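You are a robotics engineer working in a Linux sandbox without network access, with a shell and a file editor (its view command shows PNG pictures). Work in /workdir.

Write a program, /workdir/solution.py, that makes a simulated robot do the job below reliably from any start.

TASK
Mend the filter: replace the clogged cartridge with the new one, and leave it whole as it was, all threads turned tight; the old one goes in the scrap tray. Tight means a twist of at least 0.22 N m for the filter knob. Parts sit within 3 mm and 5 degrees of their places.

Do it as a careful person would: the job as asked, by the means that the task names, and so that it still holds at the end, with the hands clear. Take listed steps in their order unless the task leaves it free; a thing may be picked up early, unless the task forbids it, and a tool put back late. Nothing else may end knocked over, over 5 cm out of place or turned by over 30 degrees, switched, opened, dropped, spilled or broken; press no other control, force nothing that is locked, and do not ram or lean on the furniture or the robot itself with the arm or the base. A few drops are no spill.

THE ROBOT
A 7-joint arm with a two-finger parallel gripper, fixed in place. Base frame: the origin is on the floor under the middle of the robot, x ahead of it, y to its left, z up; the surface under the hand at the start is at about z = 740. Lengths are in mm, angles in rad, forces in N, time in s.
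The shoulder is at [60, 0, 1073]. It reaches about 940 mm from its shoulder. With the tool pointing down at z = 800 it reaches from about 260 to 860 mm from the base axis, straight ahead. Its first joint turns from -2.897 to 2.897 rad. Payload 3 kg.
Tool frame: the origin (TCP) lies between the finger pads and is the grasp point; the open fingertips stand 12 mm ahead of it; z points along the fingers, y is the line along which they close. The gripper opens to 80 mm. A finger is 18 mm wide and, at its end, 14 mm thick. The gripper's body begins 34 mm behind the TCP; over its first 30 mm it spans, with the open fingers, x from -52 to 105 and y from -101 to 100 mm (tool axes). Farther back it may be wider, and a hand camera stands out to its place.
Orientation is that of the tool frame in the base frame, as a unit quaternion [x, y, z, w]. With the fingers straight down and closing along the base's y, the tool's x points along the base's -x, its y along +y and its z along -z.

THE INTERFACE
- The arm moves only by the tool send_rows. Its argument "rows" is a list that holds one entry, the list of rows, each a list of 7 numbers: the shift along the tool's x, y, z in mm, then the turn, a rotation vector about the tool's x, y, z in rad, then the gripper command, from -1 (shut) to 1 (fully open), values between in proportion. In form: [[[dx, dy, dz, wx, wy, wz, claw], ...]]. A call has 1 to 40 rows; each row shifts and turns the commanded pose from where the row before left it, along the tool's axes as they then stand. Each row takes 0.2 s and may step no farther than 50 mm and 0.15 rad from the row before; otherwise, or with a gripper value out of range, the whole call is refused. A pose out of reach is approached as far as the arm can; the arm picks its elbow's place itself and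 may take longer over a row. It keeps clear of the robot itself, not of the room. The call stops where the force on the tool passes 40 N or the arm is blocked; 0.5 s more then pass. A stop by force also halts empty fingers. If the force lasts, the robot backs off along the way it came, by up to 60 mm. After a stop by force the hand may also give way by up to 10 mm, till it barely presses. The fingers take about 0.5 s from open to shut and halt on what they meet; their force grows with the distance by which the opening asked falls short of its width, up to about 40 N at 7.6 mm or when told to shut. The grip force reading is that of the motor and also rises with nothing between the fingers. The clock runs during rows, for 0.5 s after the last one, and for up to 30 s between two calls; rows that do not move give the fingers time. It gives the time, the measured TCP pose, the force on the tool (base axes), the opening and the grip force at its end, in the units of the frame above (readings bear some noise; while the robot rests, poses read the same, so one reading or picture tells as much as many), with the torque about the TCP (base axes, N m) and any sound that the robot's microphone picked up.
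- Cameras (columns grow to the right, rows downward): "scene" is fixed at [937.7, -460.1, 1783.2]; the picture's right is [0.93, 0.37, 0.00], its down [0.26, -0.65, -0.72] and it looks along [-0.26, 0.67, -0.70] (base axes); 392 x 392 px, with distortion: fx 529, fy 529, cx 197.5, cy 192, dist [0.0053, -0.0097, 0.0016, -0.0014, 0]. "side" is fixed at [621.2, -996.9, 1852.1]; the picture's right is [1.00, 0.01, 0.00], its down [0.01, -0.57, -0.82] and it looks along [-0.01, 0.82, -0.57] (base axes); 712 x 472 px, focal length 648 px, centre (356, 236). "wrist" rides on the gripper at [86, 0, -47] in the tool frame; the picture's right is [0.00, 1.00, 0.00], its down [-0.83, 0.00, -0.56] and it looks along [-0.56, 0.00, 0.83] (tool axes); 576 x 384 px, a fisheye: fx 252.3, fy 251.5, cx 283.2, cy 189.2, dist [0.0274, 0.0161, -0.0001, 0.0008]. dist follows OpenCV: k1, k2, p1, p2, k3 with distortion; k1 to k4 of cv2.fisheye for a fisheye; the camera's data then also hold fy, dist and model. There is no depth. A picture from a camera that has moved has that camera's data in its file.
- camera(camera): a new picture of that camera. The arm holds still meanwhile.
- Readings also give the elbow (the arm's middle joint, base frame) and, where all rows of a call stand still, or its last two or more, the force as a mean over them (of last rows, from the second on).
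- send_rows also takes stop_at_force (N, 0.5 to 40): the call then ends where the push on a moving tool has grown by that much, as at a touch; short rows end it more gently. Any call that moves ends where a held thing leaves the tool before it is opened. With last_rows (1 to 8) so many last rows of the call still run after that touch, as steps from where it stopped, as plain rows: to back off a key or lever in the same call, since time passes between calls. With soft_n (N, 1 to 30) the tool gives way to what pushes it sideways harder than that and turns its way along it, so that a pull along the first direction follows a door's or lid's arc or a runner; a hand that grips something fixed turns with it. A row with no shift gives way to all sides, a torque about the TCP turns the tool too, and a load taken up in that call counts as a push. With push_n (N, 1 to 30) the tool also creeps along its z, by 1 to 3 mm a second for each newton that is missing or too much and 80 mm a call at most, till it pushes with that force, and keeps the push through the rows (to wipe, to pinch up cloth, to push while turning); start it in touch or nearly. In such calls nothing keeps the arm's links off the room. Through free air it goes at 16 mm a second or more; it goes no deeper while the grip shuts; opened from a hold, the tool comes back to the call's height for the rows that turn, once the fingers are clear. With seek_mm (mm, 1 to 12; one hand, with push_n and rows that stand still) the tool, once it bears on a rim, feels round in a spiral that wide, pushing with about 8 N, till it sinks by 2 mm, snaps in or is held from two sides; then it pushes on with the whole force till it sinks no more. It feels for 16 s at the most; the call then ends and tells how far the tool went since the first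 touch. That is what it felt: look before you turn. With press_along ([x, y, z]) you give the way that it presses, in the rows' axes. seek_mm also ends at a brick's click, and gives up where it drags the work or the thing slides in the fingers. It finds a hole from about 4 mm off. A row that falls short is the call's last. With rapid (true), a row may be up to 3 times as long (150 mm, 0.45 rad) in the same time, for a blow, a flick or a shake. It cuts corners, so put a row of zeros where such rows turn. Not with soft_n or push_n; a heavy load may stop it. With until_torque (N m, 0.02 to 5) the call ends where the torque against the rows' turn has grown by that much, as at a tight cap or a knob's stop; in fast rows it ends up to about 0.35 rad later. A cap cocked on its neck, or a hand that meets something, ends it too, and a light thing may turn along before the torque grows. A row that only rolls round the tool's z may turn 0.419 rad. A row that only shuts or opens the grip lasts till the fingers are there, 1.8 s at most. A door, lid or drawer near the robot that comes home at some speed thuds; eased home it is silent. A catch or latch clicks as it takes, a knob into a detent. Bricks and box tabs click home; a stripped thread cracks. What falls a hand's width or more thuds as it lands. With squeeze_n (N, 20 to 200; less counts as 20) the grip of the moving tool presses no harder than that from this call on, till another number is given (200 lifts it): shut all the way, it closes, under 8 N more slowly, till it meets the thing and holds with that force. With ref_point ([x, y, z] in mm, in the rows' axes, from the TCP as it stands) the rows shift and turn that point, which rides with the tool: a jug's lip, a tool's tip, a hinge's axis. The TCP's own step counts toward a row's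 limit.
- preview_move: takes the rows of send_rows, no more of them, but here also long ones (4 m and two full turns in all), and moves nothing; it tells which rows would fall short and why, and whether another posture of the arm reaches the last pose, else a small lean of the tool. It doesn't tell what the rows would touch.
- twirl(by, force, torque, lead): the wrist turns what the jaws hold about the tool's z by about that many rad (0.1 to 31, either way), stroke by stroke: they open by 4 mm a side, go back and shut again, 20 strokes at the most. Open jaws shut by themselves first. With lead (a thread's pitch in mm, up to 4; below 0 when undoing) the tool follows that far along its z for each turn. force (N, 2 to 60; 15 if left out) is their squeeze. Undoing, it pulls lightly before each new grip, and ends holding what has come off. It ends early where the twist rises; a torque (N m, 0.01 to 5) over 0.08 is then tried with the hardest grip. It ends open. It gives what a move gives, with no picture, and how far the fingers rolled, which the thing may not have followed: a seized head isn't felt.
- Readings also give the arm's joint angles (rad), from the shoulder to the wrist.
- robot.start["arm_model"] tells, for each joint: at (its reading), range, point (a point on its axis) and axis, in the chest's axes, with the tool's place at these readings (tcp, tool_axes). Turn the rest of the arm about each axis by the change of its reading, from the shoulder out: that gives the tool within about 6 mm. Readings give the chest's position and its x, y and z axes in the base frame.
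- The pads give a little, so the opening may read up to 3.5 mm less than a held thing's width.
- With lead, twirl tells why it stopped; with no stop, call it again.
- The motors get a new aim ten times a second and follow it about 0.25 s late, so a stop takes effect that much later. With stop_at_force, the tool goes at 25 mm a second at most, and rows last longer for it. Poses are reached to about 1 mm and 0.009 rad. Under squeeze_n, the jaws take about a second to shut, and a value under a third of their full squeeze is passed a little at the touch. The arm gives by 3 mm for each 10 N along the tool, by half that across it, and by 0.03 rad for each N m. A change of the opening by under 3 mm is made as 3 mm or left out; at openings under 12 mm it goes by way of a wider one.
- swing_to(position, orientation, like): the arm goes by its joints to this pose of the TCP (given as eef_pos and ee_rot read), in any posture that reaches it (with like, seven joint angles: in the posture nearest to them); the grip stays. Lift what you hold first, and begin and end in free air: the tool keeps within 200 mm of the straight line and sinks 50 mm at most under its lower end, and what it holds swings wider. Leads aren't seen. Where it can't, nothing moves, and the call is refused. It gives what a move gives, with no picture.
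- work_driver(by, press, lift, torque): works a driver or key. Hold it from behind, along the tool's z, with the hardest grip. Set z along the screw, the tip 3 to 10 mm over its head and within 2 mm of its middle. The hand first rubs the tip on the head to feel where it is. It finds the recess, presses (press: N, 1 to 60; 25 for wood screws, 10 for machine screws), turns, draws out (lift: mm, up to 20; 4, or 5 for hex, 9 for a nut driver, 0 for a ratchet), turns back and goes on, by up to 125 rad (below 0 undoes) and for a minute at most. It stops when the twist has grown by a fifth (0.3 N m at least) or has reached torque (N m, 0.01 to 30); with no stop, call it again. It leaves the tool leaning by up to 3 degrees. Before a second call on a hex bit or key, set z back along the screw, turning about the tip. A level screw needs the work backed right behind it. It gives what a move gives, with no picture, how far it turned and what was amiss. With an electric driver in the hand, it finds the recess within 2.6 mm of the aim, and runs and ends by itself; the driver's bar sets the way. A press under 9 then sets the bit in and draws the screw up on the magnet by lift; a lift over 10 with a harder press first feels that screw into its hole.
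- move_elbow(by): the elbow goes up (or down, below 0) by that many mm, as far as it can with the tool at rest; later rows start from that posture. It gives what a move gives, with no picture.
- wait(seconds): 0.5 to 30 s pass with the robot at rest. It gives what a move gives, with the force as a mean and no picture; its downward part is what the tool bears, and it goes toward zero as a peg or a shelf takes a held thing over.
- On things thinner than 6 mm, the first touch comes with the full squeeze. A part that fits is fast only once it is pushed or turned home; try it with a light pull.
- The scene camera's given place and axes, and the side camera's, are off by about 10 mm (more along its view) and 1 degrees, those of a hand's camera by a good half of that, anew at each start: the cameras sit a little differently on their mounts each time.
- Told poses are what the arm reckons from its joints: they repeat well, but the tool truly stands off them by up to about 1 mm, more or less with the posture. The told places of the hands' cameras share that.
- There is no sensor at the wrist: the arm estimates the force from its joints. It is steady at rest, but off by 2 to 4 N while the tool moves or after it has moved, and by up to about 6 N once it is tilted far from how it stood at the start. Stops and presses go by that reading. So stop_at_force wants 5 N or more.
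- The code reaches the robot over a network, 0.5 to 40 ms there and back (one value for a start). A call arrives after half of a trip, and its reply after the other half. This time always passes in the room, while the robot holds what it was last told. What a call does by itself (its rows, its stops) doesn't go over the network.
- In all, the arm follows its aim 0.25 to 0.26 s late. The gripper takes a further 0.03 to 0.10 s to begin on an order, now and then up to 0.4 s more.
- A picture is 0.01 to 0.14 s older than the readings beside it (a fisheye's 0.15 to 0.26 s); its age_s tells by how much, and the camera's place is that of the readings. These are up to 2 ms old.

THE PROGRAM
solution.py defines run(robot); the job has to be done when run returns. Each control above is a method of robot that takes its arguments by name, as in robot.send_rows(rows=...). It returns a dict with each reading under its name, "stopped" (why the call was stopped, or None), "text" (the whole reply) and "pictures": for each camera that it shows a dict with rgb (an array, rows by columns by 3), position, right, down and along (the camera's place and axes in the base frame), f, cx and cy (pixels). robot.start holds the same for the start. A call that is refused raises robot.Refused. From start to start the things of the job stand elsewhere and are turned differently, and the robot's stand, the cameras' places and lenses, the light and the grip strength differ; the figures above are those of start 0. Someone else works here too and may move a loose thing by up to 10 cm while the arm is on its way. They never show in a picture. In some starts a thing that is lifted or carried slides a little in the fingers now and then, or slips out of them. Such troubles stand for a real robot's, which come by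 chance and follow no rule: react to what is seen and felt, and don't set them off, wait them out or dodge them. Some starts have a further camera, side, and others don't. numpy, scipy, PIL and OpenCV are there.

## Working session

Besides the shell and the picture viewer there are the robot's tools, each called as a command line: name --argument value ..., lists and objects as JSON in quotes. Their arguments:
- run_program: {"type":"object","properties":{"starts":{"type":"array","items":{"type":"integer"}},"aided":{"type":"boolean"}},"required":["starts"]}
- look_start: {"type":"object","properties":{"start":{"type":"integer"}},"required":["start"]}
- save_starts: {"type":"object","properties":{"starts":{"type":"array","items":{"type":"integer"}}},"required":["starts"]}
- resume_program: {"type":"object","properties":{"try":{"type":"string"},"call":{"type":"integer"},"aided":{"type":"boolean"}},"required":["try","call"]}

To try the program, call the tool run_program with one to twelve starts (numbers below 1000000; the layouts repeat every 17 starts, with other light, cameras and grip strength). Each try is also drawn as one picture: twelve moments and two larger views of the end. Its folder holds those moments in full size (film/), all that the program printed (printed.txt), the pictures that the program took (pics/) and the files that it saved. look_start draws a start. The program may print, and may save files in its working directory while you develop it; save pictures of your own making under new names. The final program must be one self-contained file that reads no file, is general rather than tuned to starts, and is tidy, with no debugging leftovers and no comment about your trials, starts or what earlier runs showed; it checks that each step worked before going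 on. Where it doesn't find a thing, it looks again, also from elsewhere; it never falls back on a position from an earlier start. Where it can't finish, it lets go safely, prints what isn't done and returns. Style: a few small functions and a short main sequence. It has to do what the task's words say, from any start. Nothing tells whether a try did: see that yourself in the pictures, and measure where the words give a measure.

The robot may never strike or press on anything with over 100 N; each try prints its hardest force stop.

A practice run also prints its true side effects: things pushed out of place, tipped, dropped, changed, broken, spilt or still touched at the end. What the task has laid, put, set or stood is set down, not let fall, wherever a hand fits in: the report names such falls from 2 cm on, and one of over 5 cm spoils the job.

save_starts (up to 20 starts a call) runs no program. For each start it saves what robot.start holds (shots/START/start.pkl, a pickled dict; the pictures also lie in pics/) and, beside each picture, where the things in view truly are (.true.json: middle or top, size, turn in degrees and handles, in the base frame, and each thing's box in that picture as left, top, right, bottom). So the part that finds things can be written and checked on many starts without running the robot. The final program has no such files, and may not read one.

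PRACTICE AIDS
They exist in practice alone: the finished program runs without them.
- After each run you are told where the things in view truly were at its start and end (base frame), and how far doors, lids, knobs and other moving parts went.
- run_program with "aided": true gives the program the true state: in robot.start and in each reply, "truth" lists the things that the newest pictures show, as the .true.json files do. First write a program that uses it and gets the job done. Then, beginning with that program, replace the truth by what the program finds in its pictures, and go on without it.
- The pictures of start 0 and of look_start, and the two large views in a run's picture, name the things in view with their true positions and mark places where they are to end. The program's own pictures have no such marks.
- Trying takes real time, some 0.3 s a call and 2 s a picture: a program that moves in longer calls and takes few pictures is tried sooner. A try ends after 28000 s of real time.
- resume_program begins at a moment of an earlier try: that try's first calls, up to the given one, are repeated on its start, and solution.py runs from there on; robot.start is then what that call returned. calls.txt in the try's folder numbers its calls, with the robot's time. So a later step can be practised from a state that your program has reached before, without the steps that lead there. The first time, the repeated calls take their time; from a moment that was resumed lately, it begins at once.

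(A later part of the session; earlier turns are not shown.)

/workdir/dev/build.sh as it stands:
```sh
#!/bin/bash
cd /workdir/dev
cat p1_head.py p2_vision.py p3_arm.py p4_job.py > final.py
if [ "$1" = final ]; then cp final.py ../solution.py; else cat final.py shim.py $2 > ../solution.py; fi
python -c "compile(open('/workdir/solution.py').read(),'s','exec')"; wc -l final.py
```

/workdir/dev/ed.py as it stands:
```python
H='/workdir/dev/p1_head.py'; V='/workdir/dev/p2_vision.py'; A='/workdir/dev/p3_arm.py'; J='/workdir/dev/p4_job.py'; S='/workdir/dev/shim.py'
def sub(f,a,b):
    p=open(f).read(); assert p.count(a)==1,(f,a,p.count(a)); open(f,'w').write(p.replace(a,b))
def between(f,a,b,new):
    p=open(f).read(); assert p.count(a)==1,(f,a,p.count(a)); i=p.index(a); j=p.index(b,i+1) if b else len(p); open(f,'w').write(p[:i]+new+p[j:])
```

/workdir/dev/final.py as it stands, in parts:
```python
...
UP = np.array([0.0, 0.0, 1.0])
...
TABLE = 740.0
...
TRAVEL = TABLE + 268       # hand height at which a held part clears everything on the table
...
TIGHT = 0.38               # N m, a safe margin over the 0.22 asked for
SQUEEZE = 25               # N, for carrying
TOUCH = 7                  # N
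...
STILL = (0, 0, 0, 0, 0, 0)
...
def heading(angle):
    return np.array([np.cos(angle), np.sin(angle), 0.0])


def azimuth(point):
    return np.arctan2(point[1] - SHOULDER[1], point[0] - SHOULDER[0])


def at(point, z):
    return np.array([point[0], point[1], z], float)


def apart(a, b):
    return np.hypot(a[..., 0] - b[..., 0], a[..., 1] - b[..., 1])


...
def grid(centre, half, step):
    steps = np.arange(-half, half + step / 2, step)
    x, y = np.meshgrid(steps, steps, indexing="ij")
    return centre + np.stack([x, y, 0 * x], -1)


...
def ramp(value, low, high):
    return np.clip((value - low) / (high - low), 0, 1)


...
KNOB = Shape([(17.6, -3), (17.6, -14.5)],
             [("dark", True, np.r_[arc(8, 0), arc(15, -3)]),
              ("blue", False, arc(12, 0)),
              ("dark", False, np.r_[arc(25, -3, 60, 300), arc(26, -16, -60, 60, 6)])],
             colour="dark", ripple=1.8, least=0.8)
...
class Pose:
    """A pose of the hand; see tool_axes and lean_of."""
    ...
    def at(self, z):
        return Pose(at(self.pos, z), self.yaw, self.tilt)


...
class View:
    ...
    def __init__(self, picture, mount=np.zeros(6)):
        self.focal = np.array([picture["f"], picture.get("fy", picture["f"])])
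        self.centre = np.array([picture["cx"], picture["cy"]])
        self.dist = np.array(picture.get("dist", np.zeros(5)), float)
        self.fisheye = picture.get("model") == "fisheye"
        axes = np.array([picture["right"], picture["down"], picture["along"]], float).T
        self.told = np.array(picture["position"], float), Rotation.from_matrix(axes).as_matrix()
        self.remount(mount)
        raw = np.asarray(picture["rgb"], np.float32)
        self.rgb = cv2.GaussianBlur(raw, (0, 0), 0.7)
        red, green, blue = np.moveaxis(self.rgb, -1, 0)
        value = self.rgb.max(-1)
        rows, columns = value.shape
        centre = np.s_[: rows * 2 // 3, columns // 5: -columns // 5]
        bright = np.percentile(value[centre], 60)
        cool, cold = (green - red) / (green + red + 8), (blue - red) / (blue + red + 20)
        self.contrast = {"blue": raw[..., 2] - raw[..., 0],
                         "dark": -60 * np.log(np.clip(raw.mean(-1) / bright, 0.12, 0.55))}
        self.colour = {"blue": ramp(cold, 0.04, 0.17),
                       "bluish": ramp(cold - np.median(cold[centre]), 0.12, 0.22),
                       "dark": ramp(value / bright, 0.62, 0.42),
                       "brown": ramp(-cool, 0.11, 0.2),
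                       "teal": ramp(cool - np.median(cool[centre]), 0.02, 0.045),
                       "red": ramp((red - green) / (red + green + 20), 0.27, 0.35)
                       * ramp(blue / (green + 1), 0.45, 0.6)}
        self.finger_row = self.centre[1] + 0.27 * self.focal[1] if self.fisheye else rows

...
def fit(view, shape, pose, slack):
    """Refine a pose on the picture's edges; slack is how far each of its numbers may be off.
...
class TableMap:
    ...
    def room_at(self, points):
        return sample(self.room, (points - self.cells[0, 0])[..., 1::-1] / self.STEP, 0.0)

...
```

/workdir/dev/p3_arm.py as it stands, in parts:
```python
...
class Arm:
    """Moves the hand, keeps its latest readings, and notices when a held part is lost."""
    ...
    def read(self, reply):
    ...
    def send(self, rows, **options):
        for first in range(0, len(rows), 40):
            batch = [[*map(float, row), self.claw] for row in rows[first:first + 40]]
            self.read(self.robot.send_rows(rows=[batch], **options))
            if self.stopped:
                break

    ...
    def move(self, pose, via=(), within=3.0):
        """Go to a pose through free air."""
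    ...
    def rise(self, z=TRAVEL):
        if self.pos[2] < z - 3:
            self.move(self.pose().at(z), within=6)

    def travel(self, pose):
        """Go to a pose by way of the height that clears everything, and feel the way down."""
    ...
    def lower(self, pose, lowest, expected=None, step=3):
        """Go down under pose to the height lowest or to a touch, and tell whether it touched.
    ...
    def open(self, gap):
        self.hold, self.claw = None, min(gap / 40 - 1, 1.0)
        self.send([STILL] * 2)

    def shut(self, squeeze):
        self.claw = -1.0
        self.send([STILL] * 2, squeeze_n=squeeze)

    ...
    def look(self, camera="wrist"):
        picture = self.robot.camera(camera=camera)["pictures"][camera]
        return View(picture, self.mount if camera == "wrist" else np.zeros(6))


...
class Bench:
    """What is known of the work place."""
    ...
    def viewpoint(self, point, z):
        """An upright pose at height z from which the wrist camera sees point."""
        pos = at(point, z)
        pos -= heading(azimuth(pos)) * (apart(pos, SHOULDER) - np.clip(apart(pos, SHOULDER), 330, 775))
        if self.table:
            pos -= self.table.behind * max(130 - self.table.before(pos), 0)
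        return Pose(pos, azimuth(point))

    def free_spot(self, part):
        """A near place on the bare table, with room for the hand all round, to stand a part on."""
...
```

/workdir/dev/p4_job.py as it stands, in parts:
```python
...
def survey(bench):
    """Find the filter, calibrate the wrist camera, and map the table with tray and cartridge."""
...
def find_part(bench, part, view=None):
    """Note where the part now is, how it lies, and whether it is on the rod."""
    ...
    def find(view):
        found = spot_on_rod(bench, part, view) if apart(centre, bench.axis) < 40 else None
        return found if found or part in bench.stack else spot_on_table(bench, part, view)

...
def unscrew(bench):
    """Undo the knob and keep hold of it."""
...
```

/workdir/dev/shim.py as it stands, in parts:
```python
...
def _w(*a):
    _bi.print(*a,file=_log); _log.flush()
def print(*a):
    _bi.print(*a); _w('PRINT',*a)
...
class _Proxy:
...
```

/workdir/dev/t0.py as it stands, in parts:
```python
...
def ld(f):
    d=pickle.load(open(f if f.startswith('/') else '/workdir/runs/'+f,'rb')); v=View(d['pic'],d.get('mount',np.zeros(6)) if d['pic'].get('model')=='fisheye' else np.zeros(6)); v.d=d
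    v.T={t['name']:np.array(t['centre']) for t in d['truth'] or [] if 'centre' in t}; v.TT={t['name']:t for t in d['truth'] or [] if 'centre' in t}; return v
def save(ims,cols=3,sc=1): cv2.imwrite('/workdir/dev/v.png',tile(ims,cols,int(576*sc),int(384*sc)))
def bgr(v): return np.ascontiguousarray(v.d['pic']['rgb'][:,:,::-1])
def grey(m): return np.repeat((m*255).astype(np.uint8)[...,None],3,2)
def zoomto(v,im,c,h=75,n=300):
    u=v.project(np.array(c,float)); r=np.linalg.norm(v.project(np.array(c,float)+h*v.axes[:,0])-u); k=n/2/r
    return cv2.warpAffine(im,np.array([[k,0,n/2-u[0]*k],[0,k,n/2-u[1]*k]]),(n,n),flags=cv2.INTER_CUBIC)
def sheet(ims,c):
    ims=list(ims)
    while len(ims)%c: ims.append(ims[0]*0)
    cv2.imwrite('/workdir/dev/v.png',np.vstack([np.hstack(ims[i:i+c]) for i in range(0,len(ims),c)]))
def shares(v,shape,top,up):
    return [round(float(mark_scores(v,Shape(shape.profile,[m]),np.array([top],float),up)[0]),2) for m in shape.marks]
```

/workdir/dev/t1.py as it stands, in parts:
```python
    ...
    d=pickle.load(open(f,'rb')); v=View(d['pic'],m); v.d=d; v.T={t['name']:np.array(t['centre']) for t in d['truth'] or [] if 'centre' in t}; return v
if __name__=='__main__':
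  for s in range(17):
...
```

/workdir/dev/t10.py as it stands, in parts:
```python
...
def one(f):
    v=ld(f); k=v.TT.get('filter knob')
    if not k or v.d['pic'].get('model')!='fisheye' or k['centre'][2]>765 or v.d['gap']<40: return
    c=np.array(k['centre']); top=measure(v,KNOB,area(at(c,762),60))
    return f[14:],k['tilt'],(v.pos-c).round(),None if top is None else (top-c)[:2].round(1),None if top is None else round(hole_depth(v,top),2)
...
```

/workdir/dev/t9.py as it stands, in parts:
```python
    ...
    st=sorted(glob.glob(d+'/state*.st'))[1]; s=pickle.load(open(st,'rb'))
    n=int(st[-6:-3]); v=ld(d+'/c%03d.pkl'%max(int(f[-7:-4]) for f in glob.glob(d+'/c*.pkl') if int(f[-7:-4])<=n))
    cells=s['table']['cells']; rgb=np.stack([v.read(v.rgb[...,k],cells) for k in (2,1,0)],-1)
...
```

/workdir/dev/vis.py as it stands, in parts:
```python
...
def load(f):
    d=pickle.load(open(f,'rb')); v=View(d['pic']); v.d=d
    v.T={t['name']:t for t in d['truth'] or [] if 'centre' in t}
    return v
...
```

View /workdir/runs/017_start25/film.png

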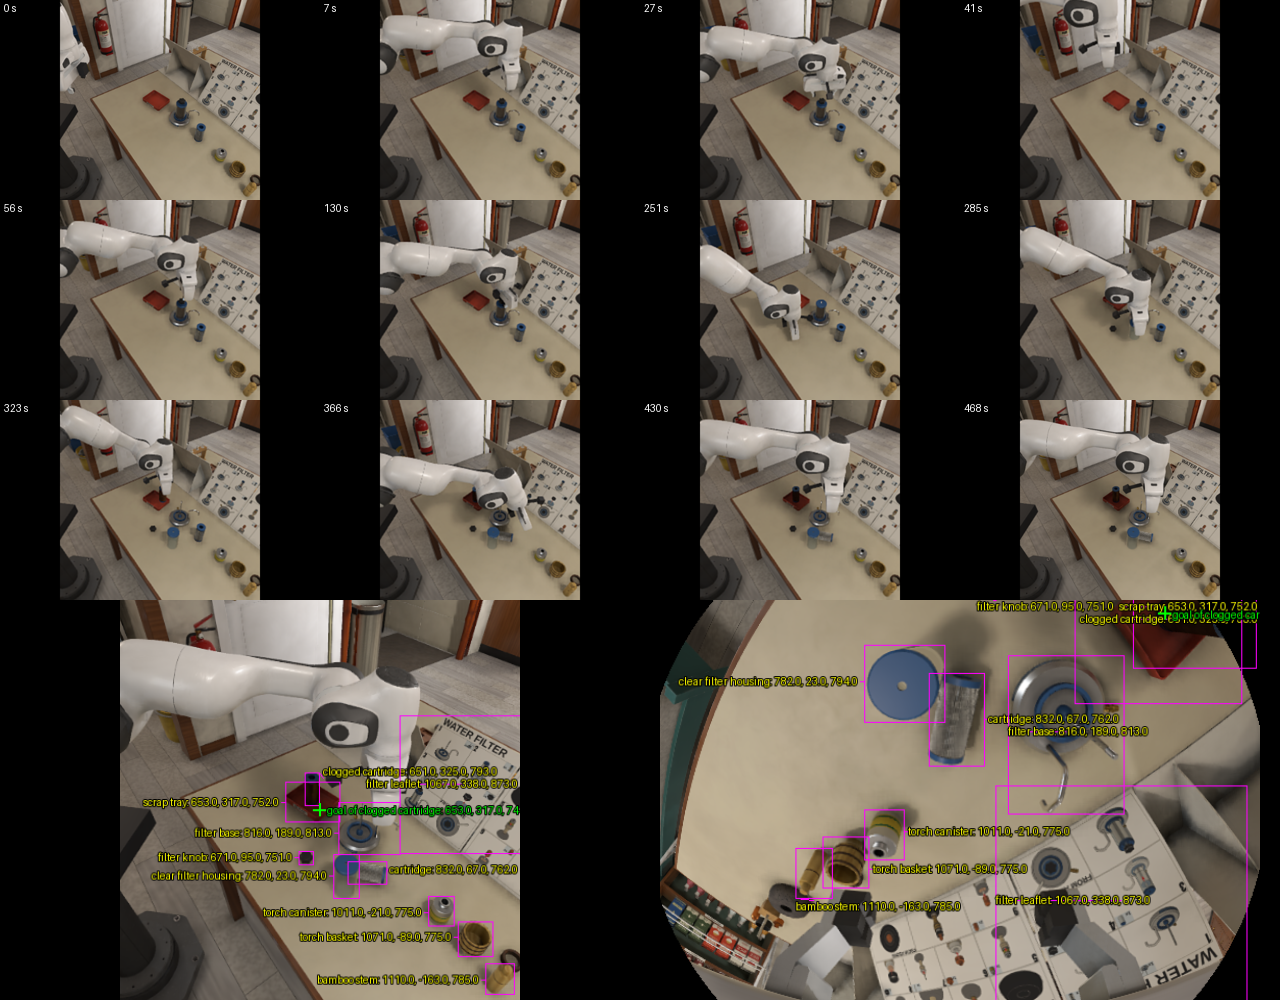

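```bash
cd /workdir/dev && awk '/>> put_housing_on/,/>> screw_knob_on/' ../runs/017_start18/log.txt | cut -c1-250; echo; awk '/>> screw_knob_on/,/>> put_on_rod/' ../runs/017_start27/log.txt | cut -c1-220
```

```text
>> put_housing_on .
  #122 send 9r [ 113.6 -131.     0.4] c0.65  t424.4 [425.8, 378.9, 1006.9] F [0.0, -0.6, -0.3] Tz 0.11 gap 66.1  
  #123 camera wrist
     TRUE N[386.0, 548.0, 813.0] y21.0 t0 H[425.0, 380.0, 794.0] y-39.0 t0 K[285.0, 408.0, 751.0] y-37.0 t0 O[145.0, 611.0, 793.0] y2.0 t0 T[144.0, 606.0, 752.0] y-21.0 t0
   = spot_on_table . housing . -> ([425.37 378.73 848.  ],[0. 0. 1.]) 
   = spot_tray . [150.9  606.74 765.  ] 220 -> None 
  #124 send 2r [0. 0. 0.] c1.00  t425.7 [425.8, 378.9, 1006.9] F [0.0, -0.5, -0.3] Tz 0.12 gap 80.0  
   = choose . housing . -> (Pose([425.4 378.7 840. ] yaw-az 0 tilt 0),Hold(housing [-0.  0. -8.] tilt 0 turn 0)) 
  #125 send 22r [  0.3  -0.  108.9] c1.00 {'stop_at_force': 7} t430.9 [426.6, 379.2, 896.8] F [0.3, 0.0, 0.5] Tz 0.24 gap 80.0  
  #126 send 4r [ 1.2  0.6 -1.2] c1.00  t432.2 [425.1, 378.9, 898.4] F [-0.2, -1.8, 0.4] Tz 0.12 gap 80.0  
  #127 camera wrist
     TRUE N[386.0, 548.0, 813.0] y21.0 t0 H[425.0, 380.0, 794.0] y-39.0 t0 K[285.0, 408.0, 751.0] y-37.0 t0 O[145.0, 611.0, 793.0] y2.0 t0 T[144.0, 606.0, 752.0] y-21.0 t0
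   = spot_on_table . housing . -> ([426.08 378.95 848.  ],[0. 0. 1.]) 
  #128 send 4r [-0.8 -0.7 23.4] c1.00  t433.7 [425.7, 378.9, 874.6] F [0.8, -0.8, 0.5] Tz 0.18 gap 80.0  
  #129 send 12r [-0.4 -0.3 34.6] c1.00 {'stop_at_force': 7} t436.6 [426.4, 378.8, 840.1] F [0.0, -1.3, 0.8] Tz 0.18 gap 80.0  
>> grasp . Hold(housing [-0.  0. -8.] tilt 0 turn 0)
  #130 send 2r [0. 0. 0.] c-1.00 {'squeeze_n': 25} t438.3 [426.3, 378.9, 840.1] F [-0.2, -1.3, 1.0] Tz 0.17 gap 57.8  
>> put_on_rod .
   = choose . housing . -> (Pose([386.6 547.6 864.1] yaw-az -20 tilt 0)) 
   = low_way . Pose([386.6 547.6 864.1] yaw-az -20 tilt 0) -> 115 115 115 115 115 148 148 149 237 261 261 261 261 261 
  #131 send 39r [ -86.4  150.7 -160.5] c-1.00  t446.6 [386.4, 548.8, 1000.6] F [0.7, -0.6, -0.3] Tz 0.18 gap 56.5  
  #132 camera wrist
     TRUE N[386.0, 548.0, 813.0] y21.0 t0 H[377.0, 535.0, 942.0] y-40.0 t16 K[285.0, 408.0, 751.0] y-37.0 t0 O[145.0, 611.0, 793.0] y2.0 t0 T[144.0, 606.0, 752.0] y-21.0 t0
   = check_hold . . -> None offset [ 2.44 -0.    6.08] tilt 15.4
  #133 send 4r [-0.1 -0.  -7.4] c-1.00  t448.1 [386.4, 548.7, 1008.3] F [-0.1, -0.2, -1.5] Tz 0.07 gap 56.5  
  #134 send 7r [ 0.8 -0.9  0.3] c-1.00  t450.0 [386.5, 547.3, 1008.0] F [0.2, -0.2, -0.8] Tz -0.09 gap 56.5  
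  #135 camera wrist
     TRUE N[386.0, 548.0, 813.0] y21.0 t0 H[382.0, 531.0, 950.0] y-20.0 t16 K[285.0, 408.0, 751.0] y-37.0 t0 O[145.0, 611.0, 793.0] y2.0 t0 T[144.0, 606.0, 752.0] y-21.0 t0
  #136 send 18r [169.8  -0.3 -40.1] c-1.00  t454.2 [299.5, 401.8, 1047.9] F [-0.4, -0.3, 0.2] Tz -0.05 gap 56.5  
  #137 camera wrist
     TRUE N[386.0, 548.0, 813.0] y21.0 t0 H[295.0, 385.0, 990.0] y-19.0 t17 K[285.0, 408.0, 751.0] y-37.0 t0 O[145.0, 611.0, 793.0] y2.0 t0 T[144.0, 606.0, 752.0] y-21.0 t0
  #138 send 22r [-167.8  147.6   -0.2] c-1.00  t459.1 [231.3, 616.0, 1048.6] F [-0.2, -1.8, -0.5] Tz 0.06 gap 56.5  
  #139 camera wrist
     TRUE N[386.0, 548.0, 813.0] y21.0 t0 H[232.0, 599.0, 990.0] y-4.0 t16 K[285.0, 408.0, 751.0] y-37.0 t0 O[145.0, 611.0, 793.0] y2.0 t0 T[144.0, 606.0, 752.0] y-21.0 t0
   = find_filter . . -> None [384.75 546.7  773.  ]
   = choose . housing . -> (Pose([385.1 547.3 878.5] yaw-az 0 tilt 15)) 
   = low_way . Pose([385.1 547.3 878.5] yaw-az 0 tilt 15) -> 158 158 158 179 232 232 232 232 253 268 268 268 268 268 
  #140 send 40r [  -4.3 -141.9   41.2] c-1.00  t467.7 [362.1, 558.0, 1008.5] F [0.4, -0.7, -2.2] Tz 0.17 gap 56.5  
  #141 send 7r [ -2.3 -25.8   0.6] c-1.00  t469.6 [385.3, 546.9, 1007.8] F [-0.6, -1.2, -1.5] Tz 0.15 gap 56.5  
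  #142 camera wrist
     TRUE N[386.0, 548.0, 813.0] y21.0 t0 H[389.0, 544.0, 947.0] y-21.0 t6 K[285.0, 408.0, 751.0] y-37.0 t0 O[145.0, 611.0, 793.0] y2.0 t0 T[144.0, 606.0, 752.0] y-21.0 t0
   = check_hold . . -> None offset [ 2.71 -0.    6.2 ] tilt 15.1
   = find_filter . . -> None [385.14 546.9  773.  ]
  #143 send 4r [-1.7  0.1 -2.5] c-1.00  t471.0 [386.0, 548.2, 1011.2] F [0.6, -1.1, -1.9] Tz -0.01 gap 56.5  
  #144 send 4r [0.7 0.1 0.3] c-1.00  t472.3 [385.7, 547.3, 1010.9] F [0.5, -0.4, -0.1] Tz 0.02 gap 56.5  
  #145 send 40r [ 30.    0.2 113.7] c-1.00 {'stop_at_force': 7} t475.6 [386.8, 548.0, 978.5] F [0.1, -0.5, 0.5] Tz 0.29 gap 56.5 STOP stopped in row 14: touch 
  #146 send 36r [ 28.1   0.6 102. ] c-1.00 {'stop_at_force': 7} t476.7 [385.6, 548.7, 978.1] F [0.8, -1.4, -0.7] Tz 0.23 gap 56.5 STOP stopped in row 3: touch 
  #147 camera wrist
     TRUE N[386.0, 548.0, 813.0] y21.0 t0 H[389.0, 546.0, 918.0] y-20.0 t5 K[285.0, 408.0, 751.0] y-37.0 t0 O[145.0, 611.0, 793.0] y2.0 t0 T[144.0, 606.0, 752.0] y-21.0 t0
   = check_hold . . -> None offset [ 2.85 -0.    5.51] tilt 15.0
  #148 send 4r [0. 0. 0.] c-1.00 {'push_n': 8, 'seek_mm': 5, 'press_along': [0.2583375276550056, 0.0034641928340639477, 0.9660485087060109]} t500.3 [381.1, 551.3, 898.8] F [-0.3, -1.2, 0.6] Tz 0.38 gap 55.2  the tool went since the first touch: [-5.2
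  #149 send 9r [ 6.8  0.  25.2] c-1.00 {'stop_at_force': 7} t501.5 [381.9, 551.1, 896.3] F [1.3, -1.8, 2.2] Tz 0.34 gap 55.2 STOP stopped in row 4: touch 
  #150 send 8r [ 6.4  0.8 22.7] c-1.00 {'stop_at_force': 7} t502.6 [381.6, 551.1, 896.5] F [0.8, -1.4, 2.1] Tz 0.25 gap 55.2 STOP stopped in row 3: touch 
  #151 camera wrist
     TRUE N[385.0, 547.0, 813.0] y22.0 t0 H[382.0, 549.0, 837.0] y-17.0 t2 K[285.0, 408.0, 751.0] y-37.0 t0 O[145.0, 611.0, 793.0] y2.0 t0 T[144.0, 606.0, 752.0] y-21.0 t0
   = check_hold . . -> None offset [ 4.03 -0.    4.14] tilt 14.1
  #152 send 4r [0. 0. 0.] c-1.00 {'push_n': 8, 'seek_mm': 5, 'press_along': [0.2643132156607831, 0.004090204510225515, 0.9644282214110705]} t509.7 [386.6, 549.4, 877.0] F [0.5, -0.8, 1.3] Tz 0.25 gap 55.2 STOP stopped in row 4: it sank and bears agai
  #153 send 2r [ 1.1 -0.1  4.2] c-1.00 {'stop_at_force': 7} t510.7 [386.5, 549.5, 877.2] F [-0.5, -1.1, 0.8] Tz 0.19 gap 55.0 STOP stopped in row 2: touch 
  #154 send 2r [0. 0. 0.] c1.00  t511.8 [386.8, 549.5, 877.3] F [1.0, -0.6, 0.2] Tz 0.22 gap 80.0  
  #155 send 5r [-11.3   0.7 -43.6] c1.00  t513.3 [387.0, 549.2, 922.3] F [-0.9, 0.2, -0.5] Tz 0.1 gap 80.0  
  #156 send 6r [-21.8  -0.1 -82.9] c1.00  t515.0 [387.0, 549.5, 1007.9] F [-0.2, -0.6, 0.4] Tz 0.05 gap 80.0  
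  #157 send 6r [ 3.   0.6 -0.6] c1.00  t516.7 [384.8, 547.3, 1008.2] F [1.0, -0.2, -1.3] Tz -0.03 gap 80.0  
  #158 camera wrist
     TRUE N[385.0, 547.0, 813.0] y22.0 t0 H[386.0, 547.0, 818.0] y-16.0 t0 K[285.0, 408.0, 751.0] y-37.0 t0 O[145.0, 611.0, 793.0] y2.0 t0 T[144.0, 606.0, 752.0] y-21.0 t0
   = spot_on_rod . housing . -> ([385.56 546.35 872.  ],[0. 0. 1.]) 
   = spot_tray . [150.9  606.74 765.  ] 220 -> rim[150.8 606.8 765. ] 
>> screw_knob_on .

>> screw_knob_on .
  #121 send 9r [  30.2 -168.    -0.1] c1.00  t443.4 [713.4, 59.9, 1007.9] F [2.0, 0.3, 1.1] Tz 0.26 gap 79.5  
  #122 camera wrist
     TRUE N[704.0, 229.0, 813.0] y-11.0 t0 H[704.0, 231.0, 818.0] y-44.0 t0 K[716.0, 58.0, 751.0] y-106.0 t0 O[582.0, 483.0, 793.0] y-23.0 t0
   = hole_depth . [712.9   60.02 762.  ] -> 0.028474927 
   = spot_on_table . knob . -> ([712.9   60.02 762.  ],[0. 0. 1.]) 
   = spot_tray . [581.26 478.55 765.  ] 220 -> None 
  #123 send 2r [0. 0. 0.] c0.48  t445.7 [713.4, 59.9, 1008.0] F [2.0, 0.6, 1.4] Tz 0.26 gap 58.5  
   = choose . knob . -> (Pose([712.9  60.  756. ] yaw-az -40 tilt 0),Hold(knob [-0.  0. -6.] tilt 0 turn 0)) 
  #124 send 10r [0.5 0.  0. ] c0.48  t448.5 [712.9, 59.9, 1007.4] F [0.8, 0.6, 0.8] Tz 0.02 gap 58.5  
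  #125 send 40r [ -0.1   0.4 195.4] c0.48 {'stop_at_force': 7} t457.0 [712.7, 59.4, 811.7] F [0.3, 1.2, 0.9] Tz 0.12 gap 58.5  
  #126 send 4r [ 0.2  0.6 -0.3] c0.48  t459.1 [712.6, 60.6, 811.4] F [1.2, 0.2, 1.6] Tz 0.08 gap 58.5  
  #127 camera wrist
     TRUE N[704.0, 229.0, 813.0] y-11.0 t0 H[704.0, 231.0, 818.0] y-44.0 t0 K[716.0, 58.0, 751.0] y-106.0 t0 O[582.0, 483.0, 793.0] y-23.0 t0 T[579.0, 479.0, 752.0] y-72.0 t0
   = spot_lying . LYING_KNOB [..] -> (0.779963493347168,[573.75  29.15 758.5 ],[1.   0.03 0.  ]) 
   = spot_on_table . knob . -> ([573.75  29.15 758.5 ],[1.   0.03 0.  ]) 
  #128 send 10r [   0.3   -0.3 -196.6] c0.48  t463.2 [712.0, 60.1, 1007.9] F [1.8, 1.0, 1.2] Tz 0.17 gap 58.5  
  #129 send 10r [129.5 -75.3  -0.3] c0.48  t465.7 [562.7, 29.8, 1007.9] F [1.3, 0.6, 0.9] Tz 0.23 gap 58.5  
  #130 send 16r [ 0.2 -1.1 77.9] c0.48 {'stop_at_force': 7} t469.4 [562.8, 28.2, 929.9] F [0.9, 0.3, 2.3] Tz 0.22 gap 58.5  
  #131 send 4r [ 0.   0.6 -0.1] c0.48  t470.7 [563.1, 28.4, 930.1] F [0.1, 0.3, 1.8] Tz 0.08 gap 58.5  
  #132 camera wrist
     TRUE N[704.0, 229.0, 813.0] y-11.0 t0 H[704.0, 231.0, 818.0] y-44.0 t0 K[716.0, 58.0, 751.0] y-106.0 t0 O[582.0, 483.0, 793.0] y-23.0 t0
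   = hole_depth . [713.03  59.18 762.  ] -> 0.08872175 
   = spot_on_table . knob . -> ([713.03  59.18 762.  ],[0. 0. 1.]) 
   = choose . knob . -> (Pose([713.   59.2 756. ] yaw-az -40 tilt 0),Hold(knob [-0.  0. -6.] tilt 0 turn 0)) 
  #133 send 6r [  0.3  -0.2 -77.9] c0.48  t473.0 [562.8, 28.7, 1008.0] F [0.6, 0.2, -0.7] Tz 0.13 gap 58.5  
  #134 send 10r [-137.    62.2   -0.4] c0.48  t475.5 [713.0, 58.7, 1007.6] F [1.6, 0.0, 0.2] Tz 0.23 gap 58.5  
  #135 send 40r [  0.1   0.  195.6] c0.48 {'stop_at_force': 7} t484.0 [712.7, 59.3, 811.7] F [1.3, 1.5, 2.7] Tz 0.19 gap 58.5  
  #136 send 4r [-0.3  0.1 -0.3] c0.48  t485.4 [712.7, 59.1, 811.9] F [1.6, 0.6, 1.8] Tz 0.17 gap 58.5  
  #137 camera wrist
     TRUE N[704.0, 229.0, 813.0] y-11.0 t0 H[704.0, 231.0, 818.0] y-44.0 t0 K[716.0, 58.0, 751.0] y-106.0 t0 O[582.0, 483.0, 793.0] y-23.0 t0 T[579.0, 479.0, 752.0] y-72.0 t0
   = spot_lying . LYING_KNOB [..] -> (0.7664448618888855,[574.21  28.58 758.5 ],[1.   0.04 0.  ]) 
   = spot_on_table . knob . -> ([574.21  28.58 758.5 ],[1.   0.04 0.  ]) 
  #138 send 10r [   0.2    0.4 -196.1] c0.48  t488.8 [714.1, 59.0, 1008.4] F [1.1, 1.4, 0.2] Tz 0.14 gap 58.5  
  #139 send 10r [131.  -75.6   0.2] c0.48  t491.3 [562.7, 28.7, 1008.7] F [1.9, 0.5, 1.7] Tz 0.19 gap 58.5  
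  #140 send 16r [-0.7 -0.4 78.7] c0.48 {'stop_at_force': 7} t495.0 [563.7, 28.7, 930.1] F [0.8, 0.0, 2.1] Tz 0.21 gap 58.5  
  #141 send 4r [ 0.5 -0.5  0.1] c0.48  t496.3 [562.6, 28.0, 930.3] F [1.2, 0.3, 1.2] Tz 0.17 gap 58.5  
  #142 camera wrist
     TRUE N[704.0, 229.0, 813.0] y-11.0 t0 H[704.0, 231.0, 818.0] y-44.0 t0 K[716.0, 58.0, 751.0] y-106.0 t0 O[582.0, 483.0, 793.0] y-23.0 t0
   = hole_depth . [713.03  59.23 762.  ] -> 0.10123658 
   = spot_on_table . knob . -> ([713.03  59.23 762.  ],[0. 0. 1.]) 
PRINT screw knob on: the knob does not stay in view
>> free_hand .
  #143 send 6r [ -0.2  -0.  -77.7] c0.48  t498.3 [563.0, 27.8, 1008.2] F [1.2, 1.2, 0.4] Tz 0.2 gap 58.5  
>> screw_knob_on .
  #144 send 9r [-151.8   21.     0.4] c0.48  t500.6 [713.3, 59.4, 1006.8] F [1.6, 0.1, 2.1] Tz 0.24 gap 58.5  
  #145 camera wrist
     TRUE N[704.0, 229.0, 813.0] y-11.0 t0 H[704.0, 231.0, 818.0] y-44.0 t0 K[716.0, 58.0, 751.0] y-106.0 t0 O[582.0, 483.0, 793.0] y-23.0 t0
   = spot_lying . LYING_KNOB [..] -> (0.6789259167235859,[711.88  59.14 758.5 ],[ 0.68 -0.73  0.  ]) 
   = spot_on_table . knob . -> ([711.88  59.14 758.5 ],[ 0.68 -0.73  0.  ]) 
   = spot_tray . [581.26 478.55 765.  ] 220 -> None 
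  #146 send 2r [0. 0. 0.] c0.48  t503.4 [713.3, 59.4, 1006.8] F [1.7, 0.0, 2.2] Tz 0.25 gap 58.5  
  #147 send 4r [ 8.2  8.5 -1.2] c0.48  t504.7 [704.4, 67.6, 1008.1] F [2.1, -0.4, 0.7] Tz 0.14 gap 58.5  
  #148 send 16r [ 0.2 -0.7 78.1] c0.48 {'stop_at_force': 7} t508.4 [704.6, 67.0, 930.4] F [1.2, 1.1, 3.0] Tz 0.29 gap 58.5  
  #149 send 4r [0.2 0.2 0.4] c0.48  t509.8 [704.5, 67.0, 930.5] F [1.6, 1.0, 2.8] Tz 0.29 gap 58.5  
  #150 camera wrist
     TRUE N[704.0, 229.0, 813.0] y-11.0 t0 H[704.0, 231.0, 818.0] y-44.0 t0 K[716.0, 58.0, 751.0] y-106.0 t0 O[582.0, 483.0, 793.0] y-23.0 t0
   = hole_depth . [713.27  60.13 762.  ] -> 0.04673773 
   = spot_on_table . knob . -> ([713.27  60.13 762.  ],[0. 0. 1.]) 
   = choose . knob . -> (Pose([713.3  60.1 756. ] yaw-az -40 tilt 0),Hold(knob [-0.  0. -6.] tilt 0 turn 0)) 
  #151 send 6r [ -0.   -0.  -77.5] c0.48  t511.9 [704.2, 67.7, 1007.0] F [1.2, -0.7, 0.8] Tz 0.0 gap 58.5  
  #152 send 11r [-10.2  -5.4  -1. ] c0.48  t514.7 [713.4, 59.5, 1007.6] F [0.7, 0.9, 1.1] Tz 0.2 gap 58.5  
  #153 send 40r [  0.3   0.5 196.6] c0.48 {'stop_at_force': 7} t523.2 [712.8, 59.4, 811.4] F [0.5, 0.3, 2.8] Tz 0.18 gap 58.5  
  #154 send 4r [0.  0.9 0.4] c0.48  t524.5 [713.2, 60.2, 811.8] F [0.5, 1.1, 2.1] Tz 0.26 gap 58.5  
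  #155 send 4r [-0.1 -0.  20.8] c0.48  t525.9 [713.1, 60.3, 790.8] F [2.1, 0.5, 0.8] Tz 0.07 gap 58.5  
  #156 send 12r [-0.3 -0.  34.8] c0.48 {'stop_at_force': 7} t528.8 [713.1, 60.1, 755.4] F [1.3, -0.1, 2.9] Tz 0.22 gap 58.5  
>> grasp . Hold(knob [-0.  0. -6.] tilt 0 turn 0)
  #157 send 2r [0. 0. 0.] c-1.00 {'squeeze_n': 25} t530.5 [713.1, 60.0, 755.4] F [0.6, 0.4, 2.5] Tz 0.15 gap 35.8  
>> put_on_rod .
```

```bash
cd /workdir/dev && sed -n 70,100p ../runs/014_start19/log.txt | cut -c1-200; python - <<'E'
import pickle
d=pickle.load(open('/workdir/runs/014_start19/c048.pkl','rb')); print(d['truth'])
E
cat > t11.py <<'E'
exec(open('/workdir/dev/t0.py').read())
ims=[]
for f in ['122','127','145','150']:
    v=ld('017_start27/c%s.pkl'%f); top=np.array([713,59.5,762.])
    print(f,shares(v,KNOB,top,UP),fit(v,KNOB,top,(5,5,0,0,0)))
    ims+=[bgr(v),grey(v.colour['dark'])]
save(ims,4,0.8)
E
python t11.py
```

```text
  #42 send 3r [0. 0. 0.] c-1.00  t251.0 [433.4, -499.7, 1007.7] F [0.7, -1.2, -0.7] Tz 0.04 gap 37.3  
  #43 camera wrist
     TRUE N[648.0, -582.0, 789.0] y177.0 t0 H[610.0, -435.0, 818.0] y-90.0 t0 K[433.0, -500.0, 1003.0] y75.0 t1 O[610.0, -435.0, 813.0] y-90.0 t0 T[508.0, -151.0, 752.0] y-74.0 t0
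   = check_hold . . -> None offset [ 0.02  0.   -6.1 ] tilt -0.0
>> stand . [ 433.75 -499.62  740.  ]
  #44 send 40r [ -0.2  -0.2 197.3] c-1.00 {'stop_at_force': 7} t259.9 [433.4, -499.6, 811.6] F [1.2, 0.2, 0.3] Tz 0.08 gap 0.0 STOP stopped in row 40: the held thing left the tool 
PRINT take knob off: the knob slipped out of the fingers
>> free_hand .
  #45 send 2r [0. 0. 0.] c-0.45  t261.0 [433.5, -499.6, 811.7] F [1.3, 0.1, 0.2] Tz 0.08 gap 22.0  
  #46 send 10r [   0.4   -0.6 -196.3] c-0.45  t263.6 [433.6, -499.0, 1007.7] F [1.5, -0.4, -0.5] Tz -0.13 gap 22.0  
>> take_knob_off .
  #47 send 4r [-0.4 -0.5 -0.3] c-0.45  t264.9 [432.6, -500.4, 1007.5] F [0.8, 0.2, -0.2] Tz 0.05 gap 22.0  
  #48 camera wrist
   = measure . KNOB [ 433.42 -499.58  762.  ] 200 -> [ 489.29 -498.17  762.  ] 
>> take_housing_off .
  #49 send 10r [-73.7 172.9  -0. ] c-0.45  t267.6 [610.1, -435.0, 1008.3] F [-0.8, -0.3, 0.7] Tz -0.05 gap 22.0  
  #50 camera wrist
   = measure . LID [ 609.62 -435.62  872.  ] 130 -> [ 609.43 -435.32  872.  ] 
  #51 send 2r [0. 0. 0.] c1.00  t269.1 [610.1, -435.1, 1008.3] F [-0.7, -0.3, 0.6] Tz -0.05 gap 79.7  
   = plan . housing [ 609.43 -435.32  864.  ] [0. 0. 0.] [..] -> Pose([ 609.4 -435.3  864. ] yaw-az 0 tilt 0) 
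  #52 send 18r [ 0.3 -0.6 86.3] c1.00 {'stop_at_force': 7} t273.4 [609.9, -435.8, 922.4] F [0.9, -1.0, 1.2] Tz -0.1 gap 79.7  
  #53 send 4r [0.7 0.1 0.4] c1.00  t274.7 [609.3, -434.8, 922.4] F [0.7, -0.9, 0.3] Tz -0.15 gap 79.7  
  #54 camera wrist
   = measure . LID [ 609.43 -435.32  872.  ] 130 -> [ 609.69 -434.99  872.  ] 
  #55 send 4r [-0.5  0.1 22.4] c1.00  t276.2 [610.4, -435.7, 899.4] F [0.8, -0.3, 1.2] Tz 0.0 gap 79.7  
  #56 send 4r [ 1.   0.1 -0.6] c1.00  t277.6 [609.0, -435.3, 899.9] F [0.4, -0.5, -0.2] Tz 0.06 gap 79.7  
  #57 send 4r [-0.3  0.7 -0.1] c1.00  t278.9 [610.5, -434.3, 900.3] F [0.3, 0.2, -0.3] Tz 0.04 gap 79.7  
  #58 send 13r [ 0.2 -0.9 36.3] c1.00 {'stop_at_force': 7} t282.1 [609.5, -435.4, 863.5] F [0.6, -0.9, 1.1] Tz 0.11 gap 79.7  
>> grasp . housing
  #59 send 2r [0. 0. 0.] c-1.00 {'squeeze_n': 35} t283.2 [609.5, -435.4, 863.6] F [0.5, -0.3, 0.5] Tz -0.07 gap 57.3  
  #60 send 13r [   0.6    0.4 -144.4] c-1.00  t286.4 [608.7, -434.4, 1007.4] F [0.6, -1.1, -1.4] Tz -0.01 gap 57.6  
[]
122 [0.81, 1.0, 0.96] (array([712.9,  60. , 762. ,   0. ,   0. ]), np.float64(0.9166666666666666))
127 [0.76, 1.0, 0.99] (array([714.5,  59.1, 762. ,   0. ,   0. ]), np.float64(0.7638888888888888))
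145 [0.82, 0.98, 0.98] (array([712.2,  60.4, 762. ,   0. ,   0. ]), np.float64(0.8055555555555556))
150 [0.83, 1.0, 0.94] (array([713.3,  60.1, 762. ,   0. ,   0. ]), np.float64(0.9027777777777778))
```

View /workdir/dev/v.png

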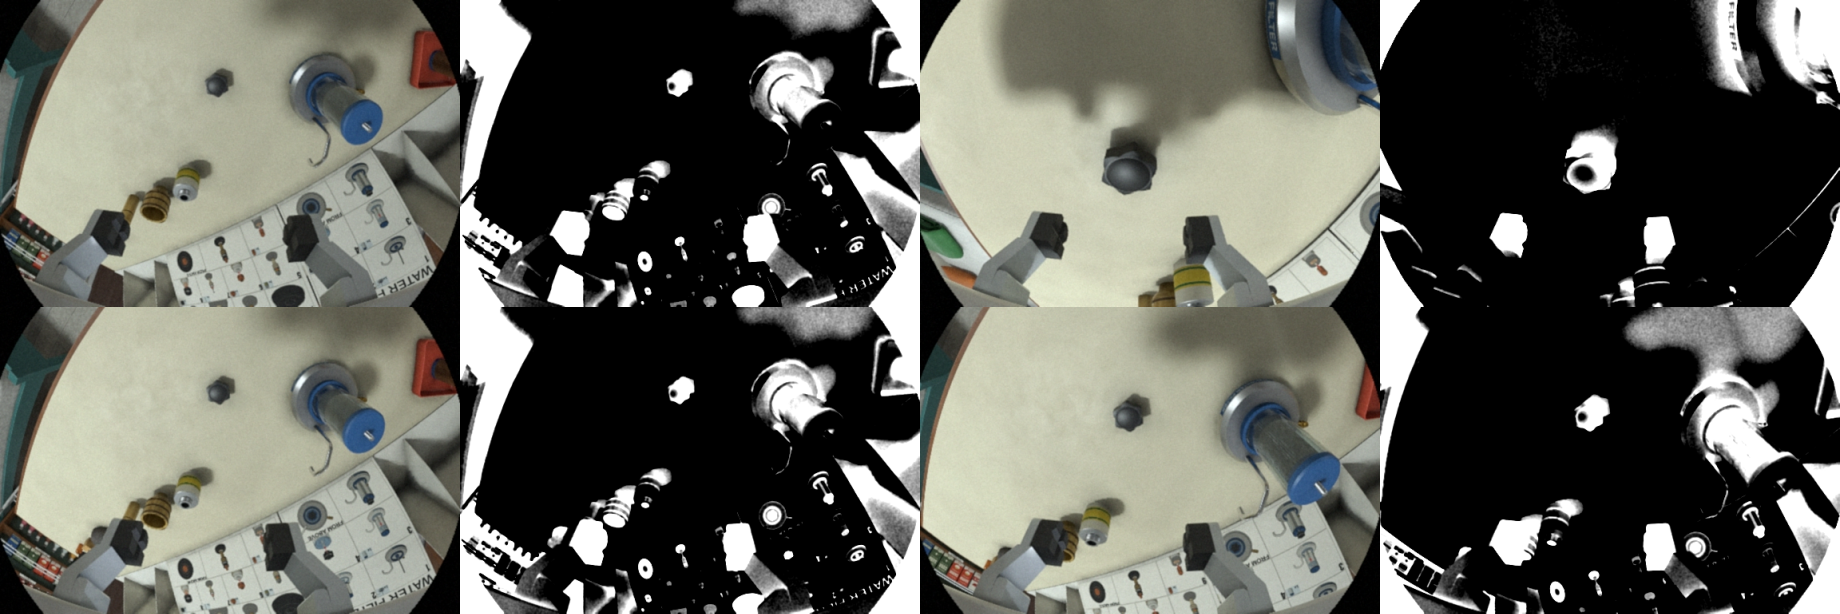

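```bash
cd /workdir/dev && cat > t12.py <<'E'
exec(open('/workdir/dev/t0.py').read())
import re
def maps(v):
    red,green,blue=np.moveaxis(v.rgb,-1,0); value=v.rgb.max(-1); rows,columns=value.shape
    centre=np.s_[: rows * 2 // 3, columns // 5: -columns // 5]
    bright=np.percentile(value[centre],60); cold=(blue-red)/(blue+red+20)
    d=cold-np.median(cold[centre])
    return value/bright,d,np.maximum(ramp(value/bright,0.40,0.28),ramp(d,0.03,0.07)*ramp(value/bright,0.95,0.75))
if __name__=='__main__':
  ims=[]
  L=[('014_start19/c050.pkl',(489,-498,751)),('014_start19/c054.pkl',(489,-498,751))]
  for d in sorted(glob.glob('/workdir/runs/01[347]*'))[::2]:
    t=open(d+'/log.txt').read(); i=t.find('>> screw_knob_on')
    if i<0: continue
    ns=re.findall(r'#(\d+) camera',t[i:])
    if len(ns)>1: L.append((d+'/c%03d.pkl'%int(ns[len(L)%2]),None))
  for f,c in L[:18]:
    v=ld(f); c=c or v.T.get('filter knob')
    if c is None: continue
    a,d,b=maps(v)
    ims+=[zoomto(v,im,c,45,200) for im in (bgr(v),grey(np.clip(d/0.2+0.25,0,1)),grey(b))]
  sheet(ims,9)
E
python t12.py
```

```text
(no output)
```

View /workdir/dev/v.png

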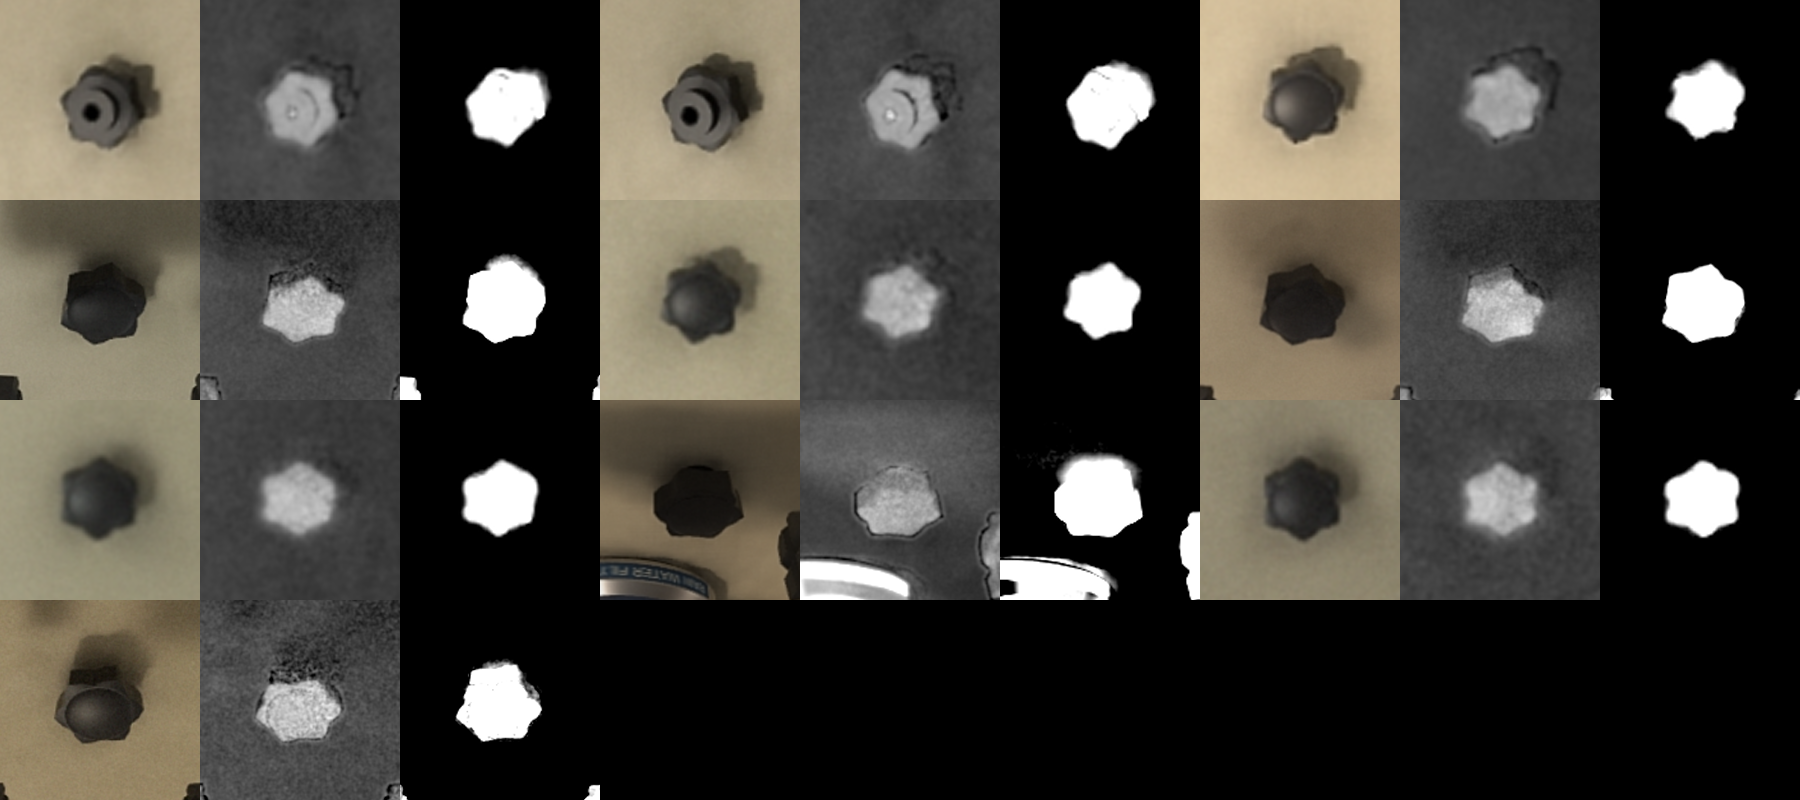

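```bash
cd /workdir/dev && python - <<'E'
from ed import *
sub(V,'''                       "dark": ramp(value / bright, 0.62, 0.42),
''','''                       "dark": ramp(value / bright, 0.62, 0.42),
                       "grey": ramp(cold - np.median(cold[centre]), 0.025, 0.06)
                       * ramp(value / bright, 0.95, 0.75),
''')
sub(H,'SQUEEZE = 25 ','SQUEEZE = 30 ')
E
cat > x_knob.py <<'E'

def _blob(b,v,F,half=260):
    cells=grid(at(F,TABLE+17),half,1.5); m=(v.read(v.colour['grey']*(1-v.colour['blue']*0)*(np.arange(384)[:,None]<v.finger_row-10),cells)>0.5)
    m&=(b.table.room_at(cells)>0)
    m=ndimage.binary_opening(m,iterations=2); lab,n=ndimage.label(m); best=None
    for i in range(1,n+1):
        P=cells[lab==i]; A=len(P)*2.25; c=P.mean(0); w,V=np.linalg.eigh(np.cov(P[:,:2].T))
        if 400<A<1400 and w[1]<150 and apart(c,b.axis)>70 and apart(c,b.new.top)>60 and (best is None or apart(c,F)<apart(best[0],F)): best=(c,np.arctan2(V[1,0],V[0,0]),A,np.sqrt(w))
    return best
def run(robot):
    rng=np.random.default_rng(int(abs(robot.start['eef_pos'][0])*10))
    b=Bench(Arm(_Proxy(robot))); arm=b.arm
    survey(b); find_part(b,b.knob); unscrew(b); arm.hold=None; arm.rise()
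    F=b.free_spot(b.knob); F=F+(F-at(b.axis,TABLE))*0.15
    for k in range(12):
        yaw=azimuth(F)+rng.uniform(-0.6,0.6)
        if k%3==2 and t0>0.4:
            arm.travel(Pose(at(F,TABLE+60),yaw,-0.873)); arm.lower(Pose(F,yaw,-0.873),TABLE+17); _w('EXP set down'); arm.open(70); arm.rise()
        else:
            H=rng.choice([60,100,170]); t=rng.uniform(-0.7,0.5)
            arm.travel(Pose(at(F,TABLE+H),yaw,t)); _w('EXP drop',H,t); arm.claw=0.6
            arm.send([(rng.uniform(-12,12),rng.uniform(-12,12),0,0,0,0)]*2+[STILL]*8); arm.rise()
        arm.open(70)
        for off in (0,-150):
            arm.travel(b.viewpoint(F+off*heading(azimuth(F)),TRAVEL+40)); r=_blob(b,arm.look(),F)
            if r: break
        if not r: _w('EXP lost'); return
        c=r[0]; y=azimuth(c)
        arm.move(b.viewpoint(c,TABLE+190)); r=_blob(b,arm.look(),c,60) or r
        _w('EXP over',arm.robot.n,*r[0][:2].round(1),r[2],r[3])
        arm.move(b.viewpoint(c+75*heading(y),TABLE+170)); r=_blob(b,arm.look(),c,60) or r
        _w('EXP plumb',arm.robot.n,*r[0][:2].round(1),r[2],r[3])
        c=r[0]; y=r[1]+np.pi*np.round((y-r[1])/np.pi) if r[3][1]>1.25*r[3][0] else y
        if apart(c,b.axis)<150 or apart(c,b.new.top)<140 or apart(c,b.tray.mean(0))<100: _w('EXP too near'); return
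        t0=0.52 if k%3==1 else 0.0
        arm.move(Pose(at(c,TABLE+60),y,t0)); arm.lower(Pose(c,y,t0),TABLE+17.5); arm.shut(30); _w('EXP gap',arm.gap); arm.rise(TABLE+80)
E
./build.sh dev x_knob.py
```

```text
1202 final.py
```

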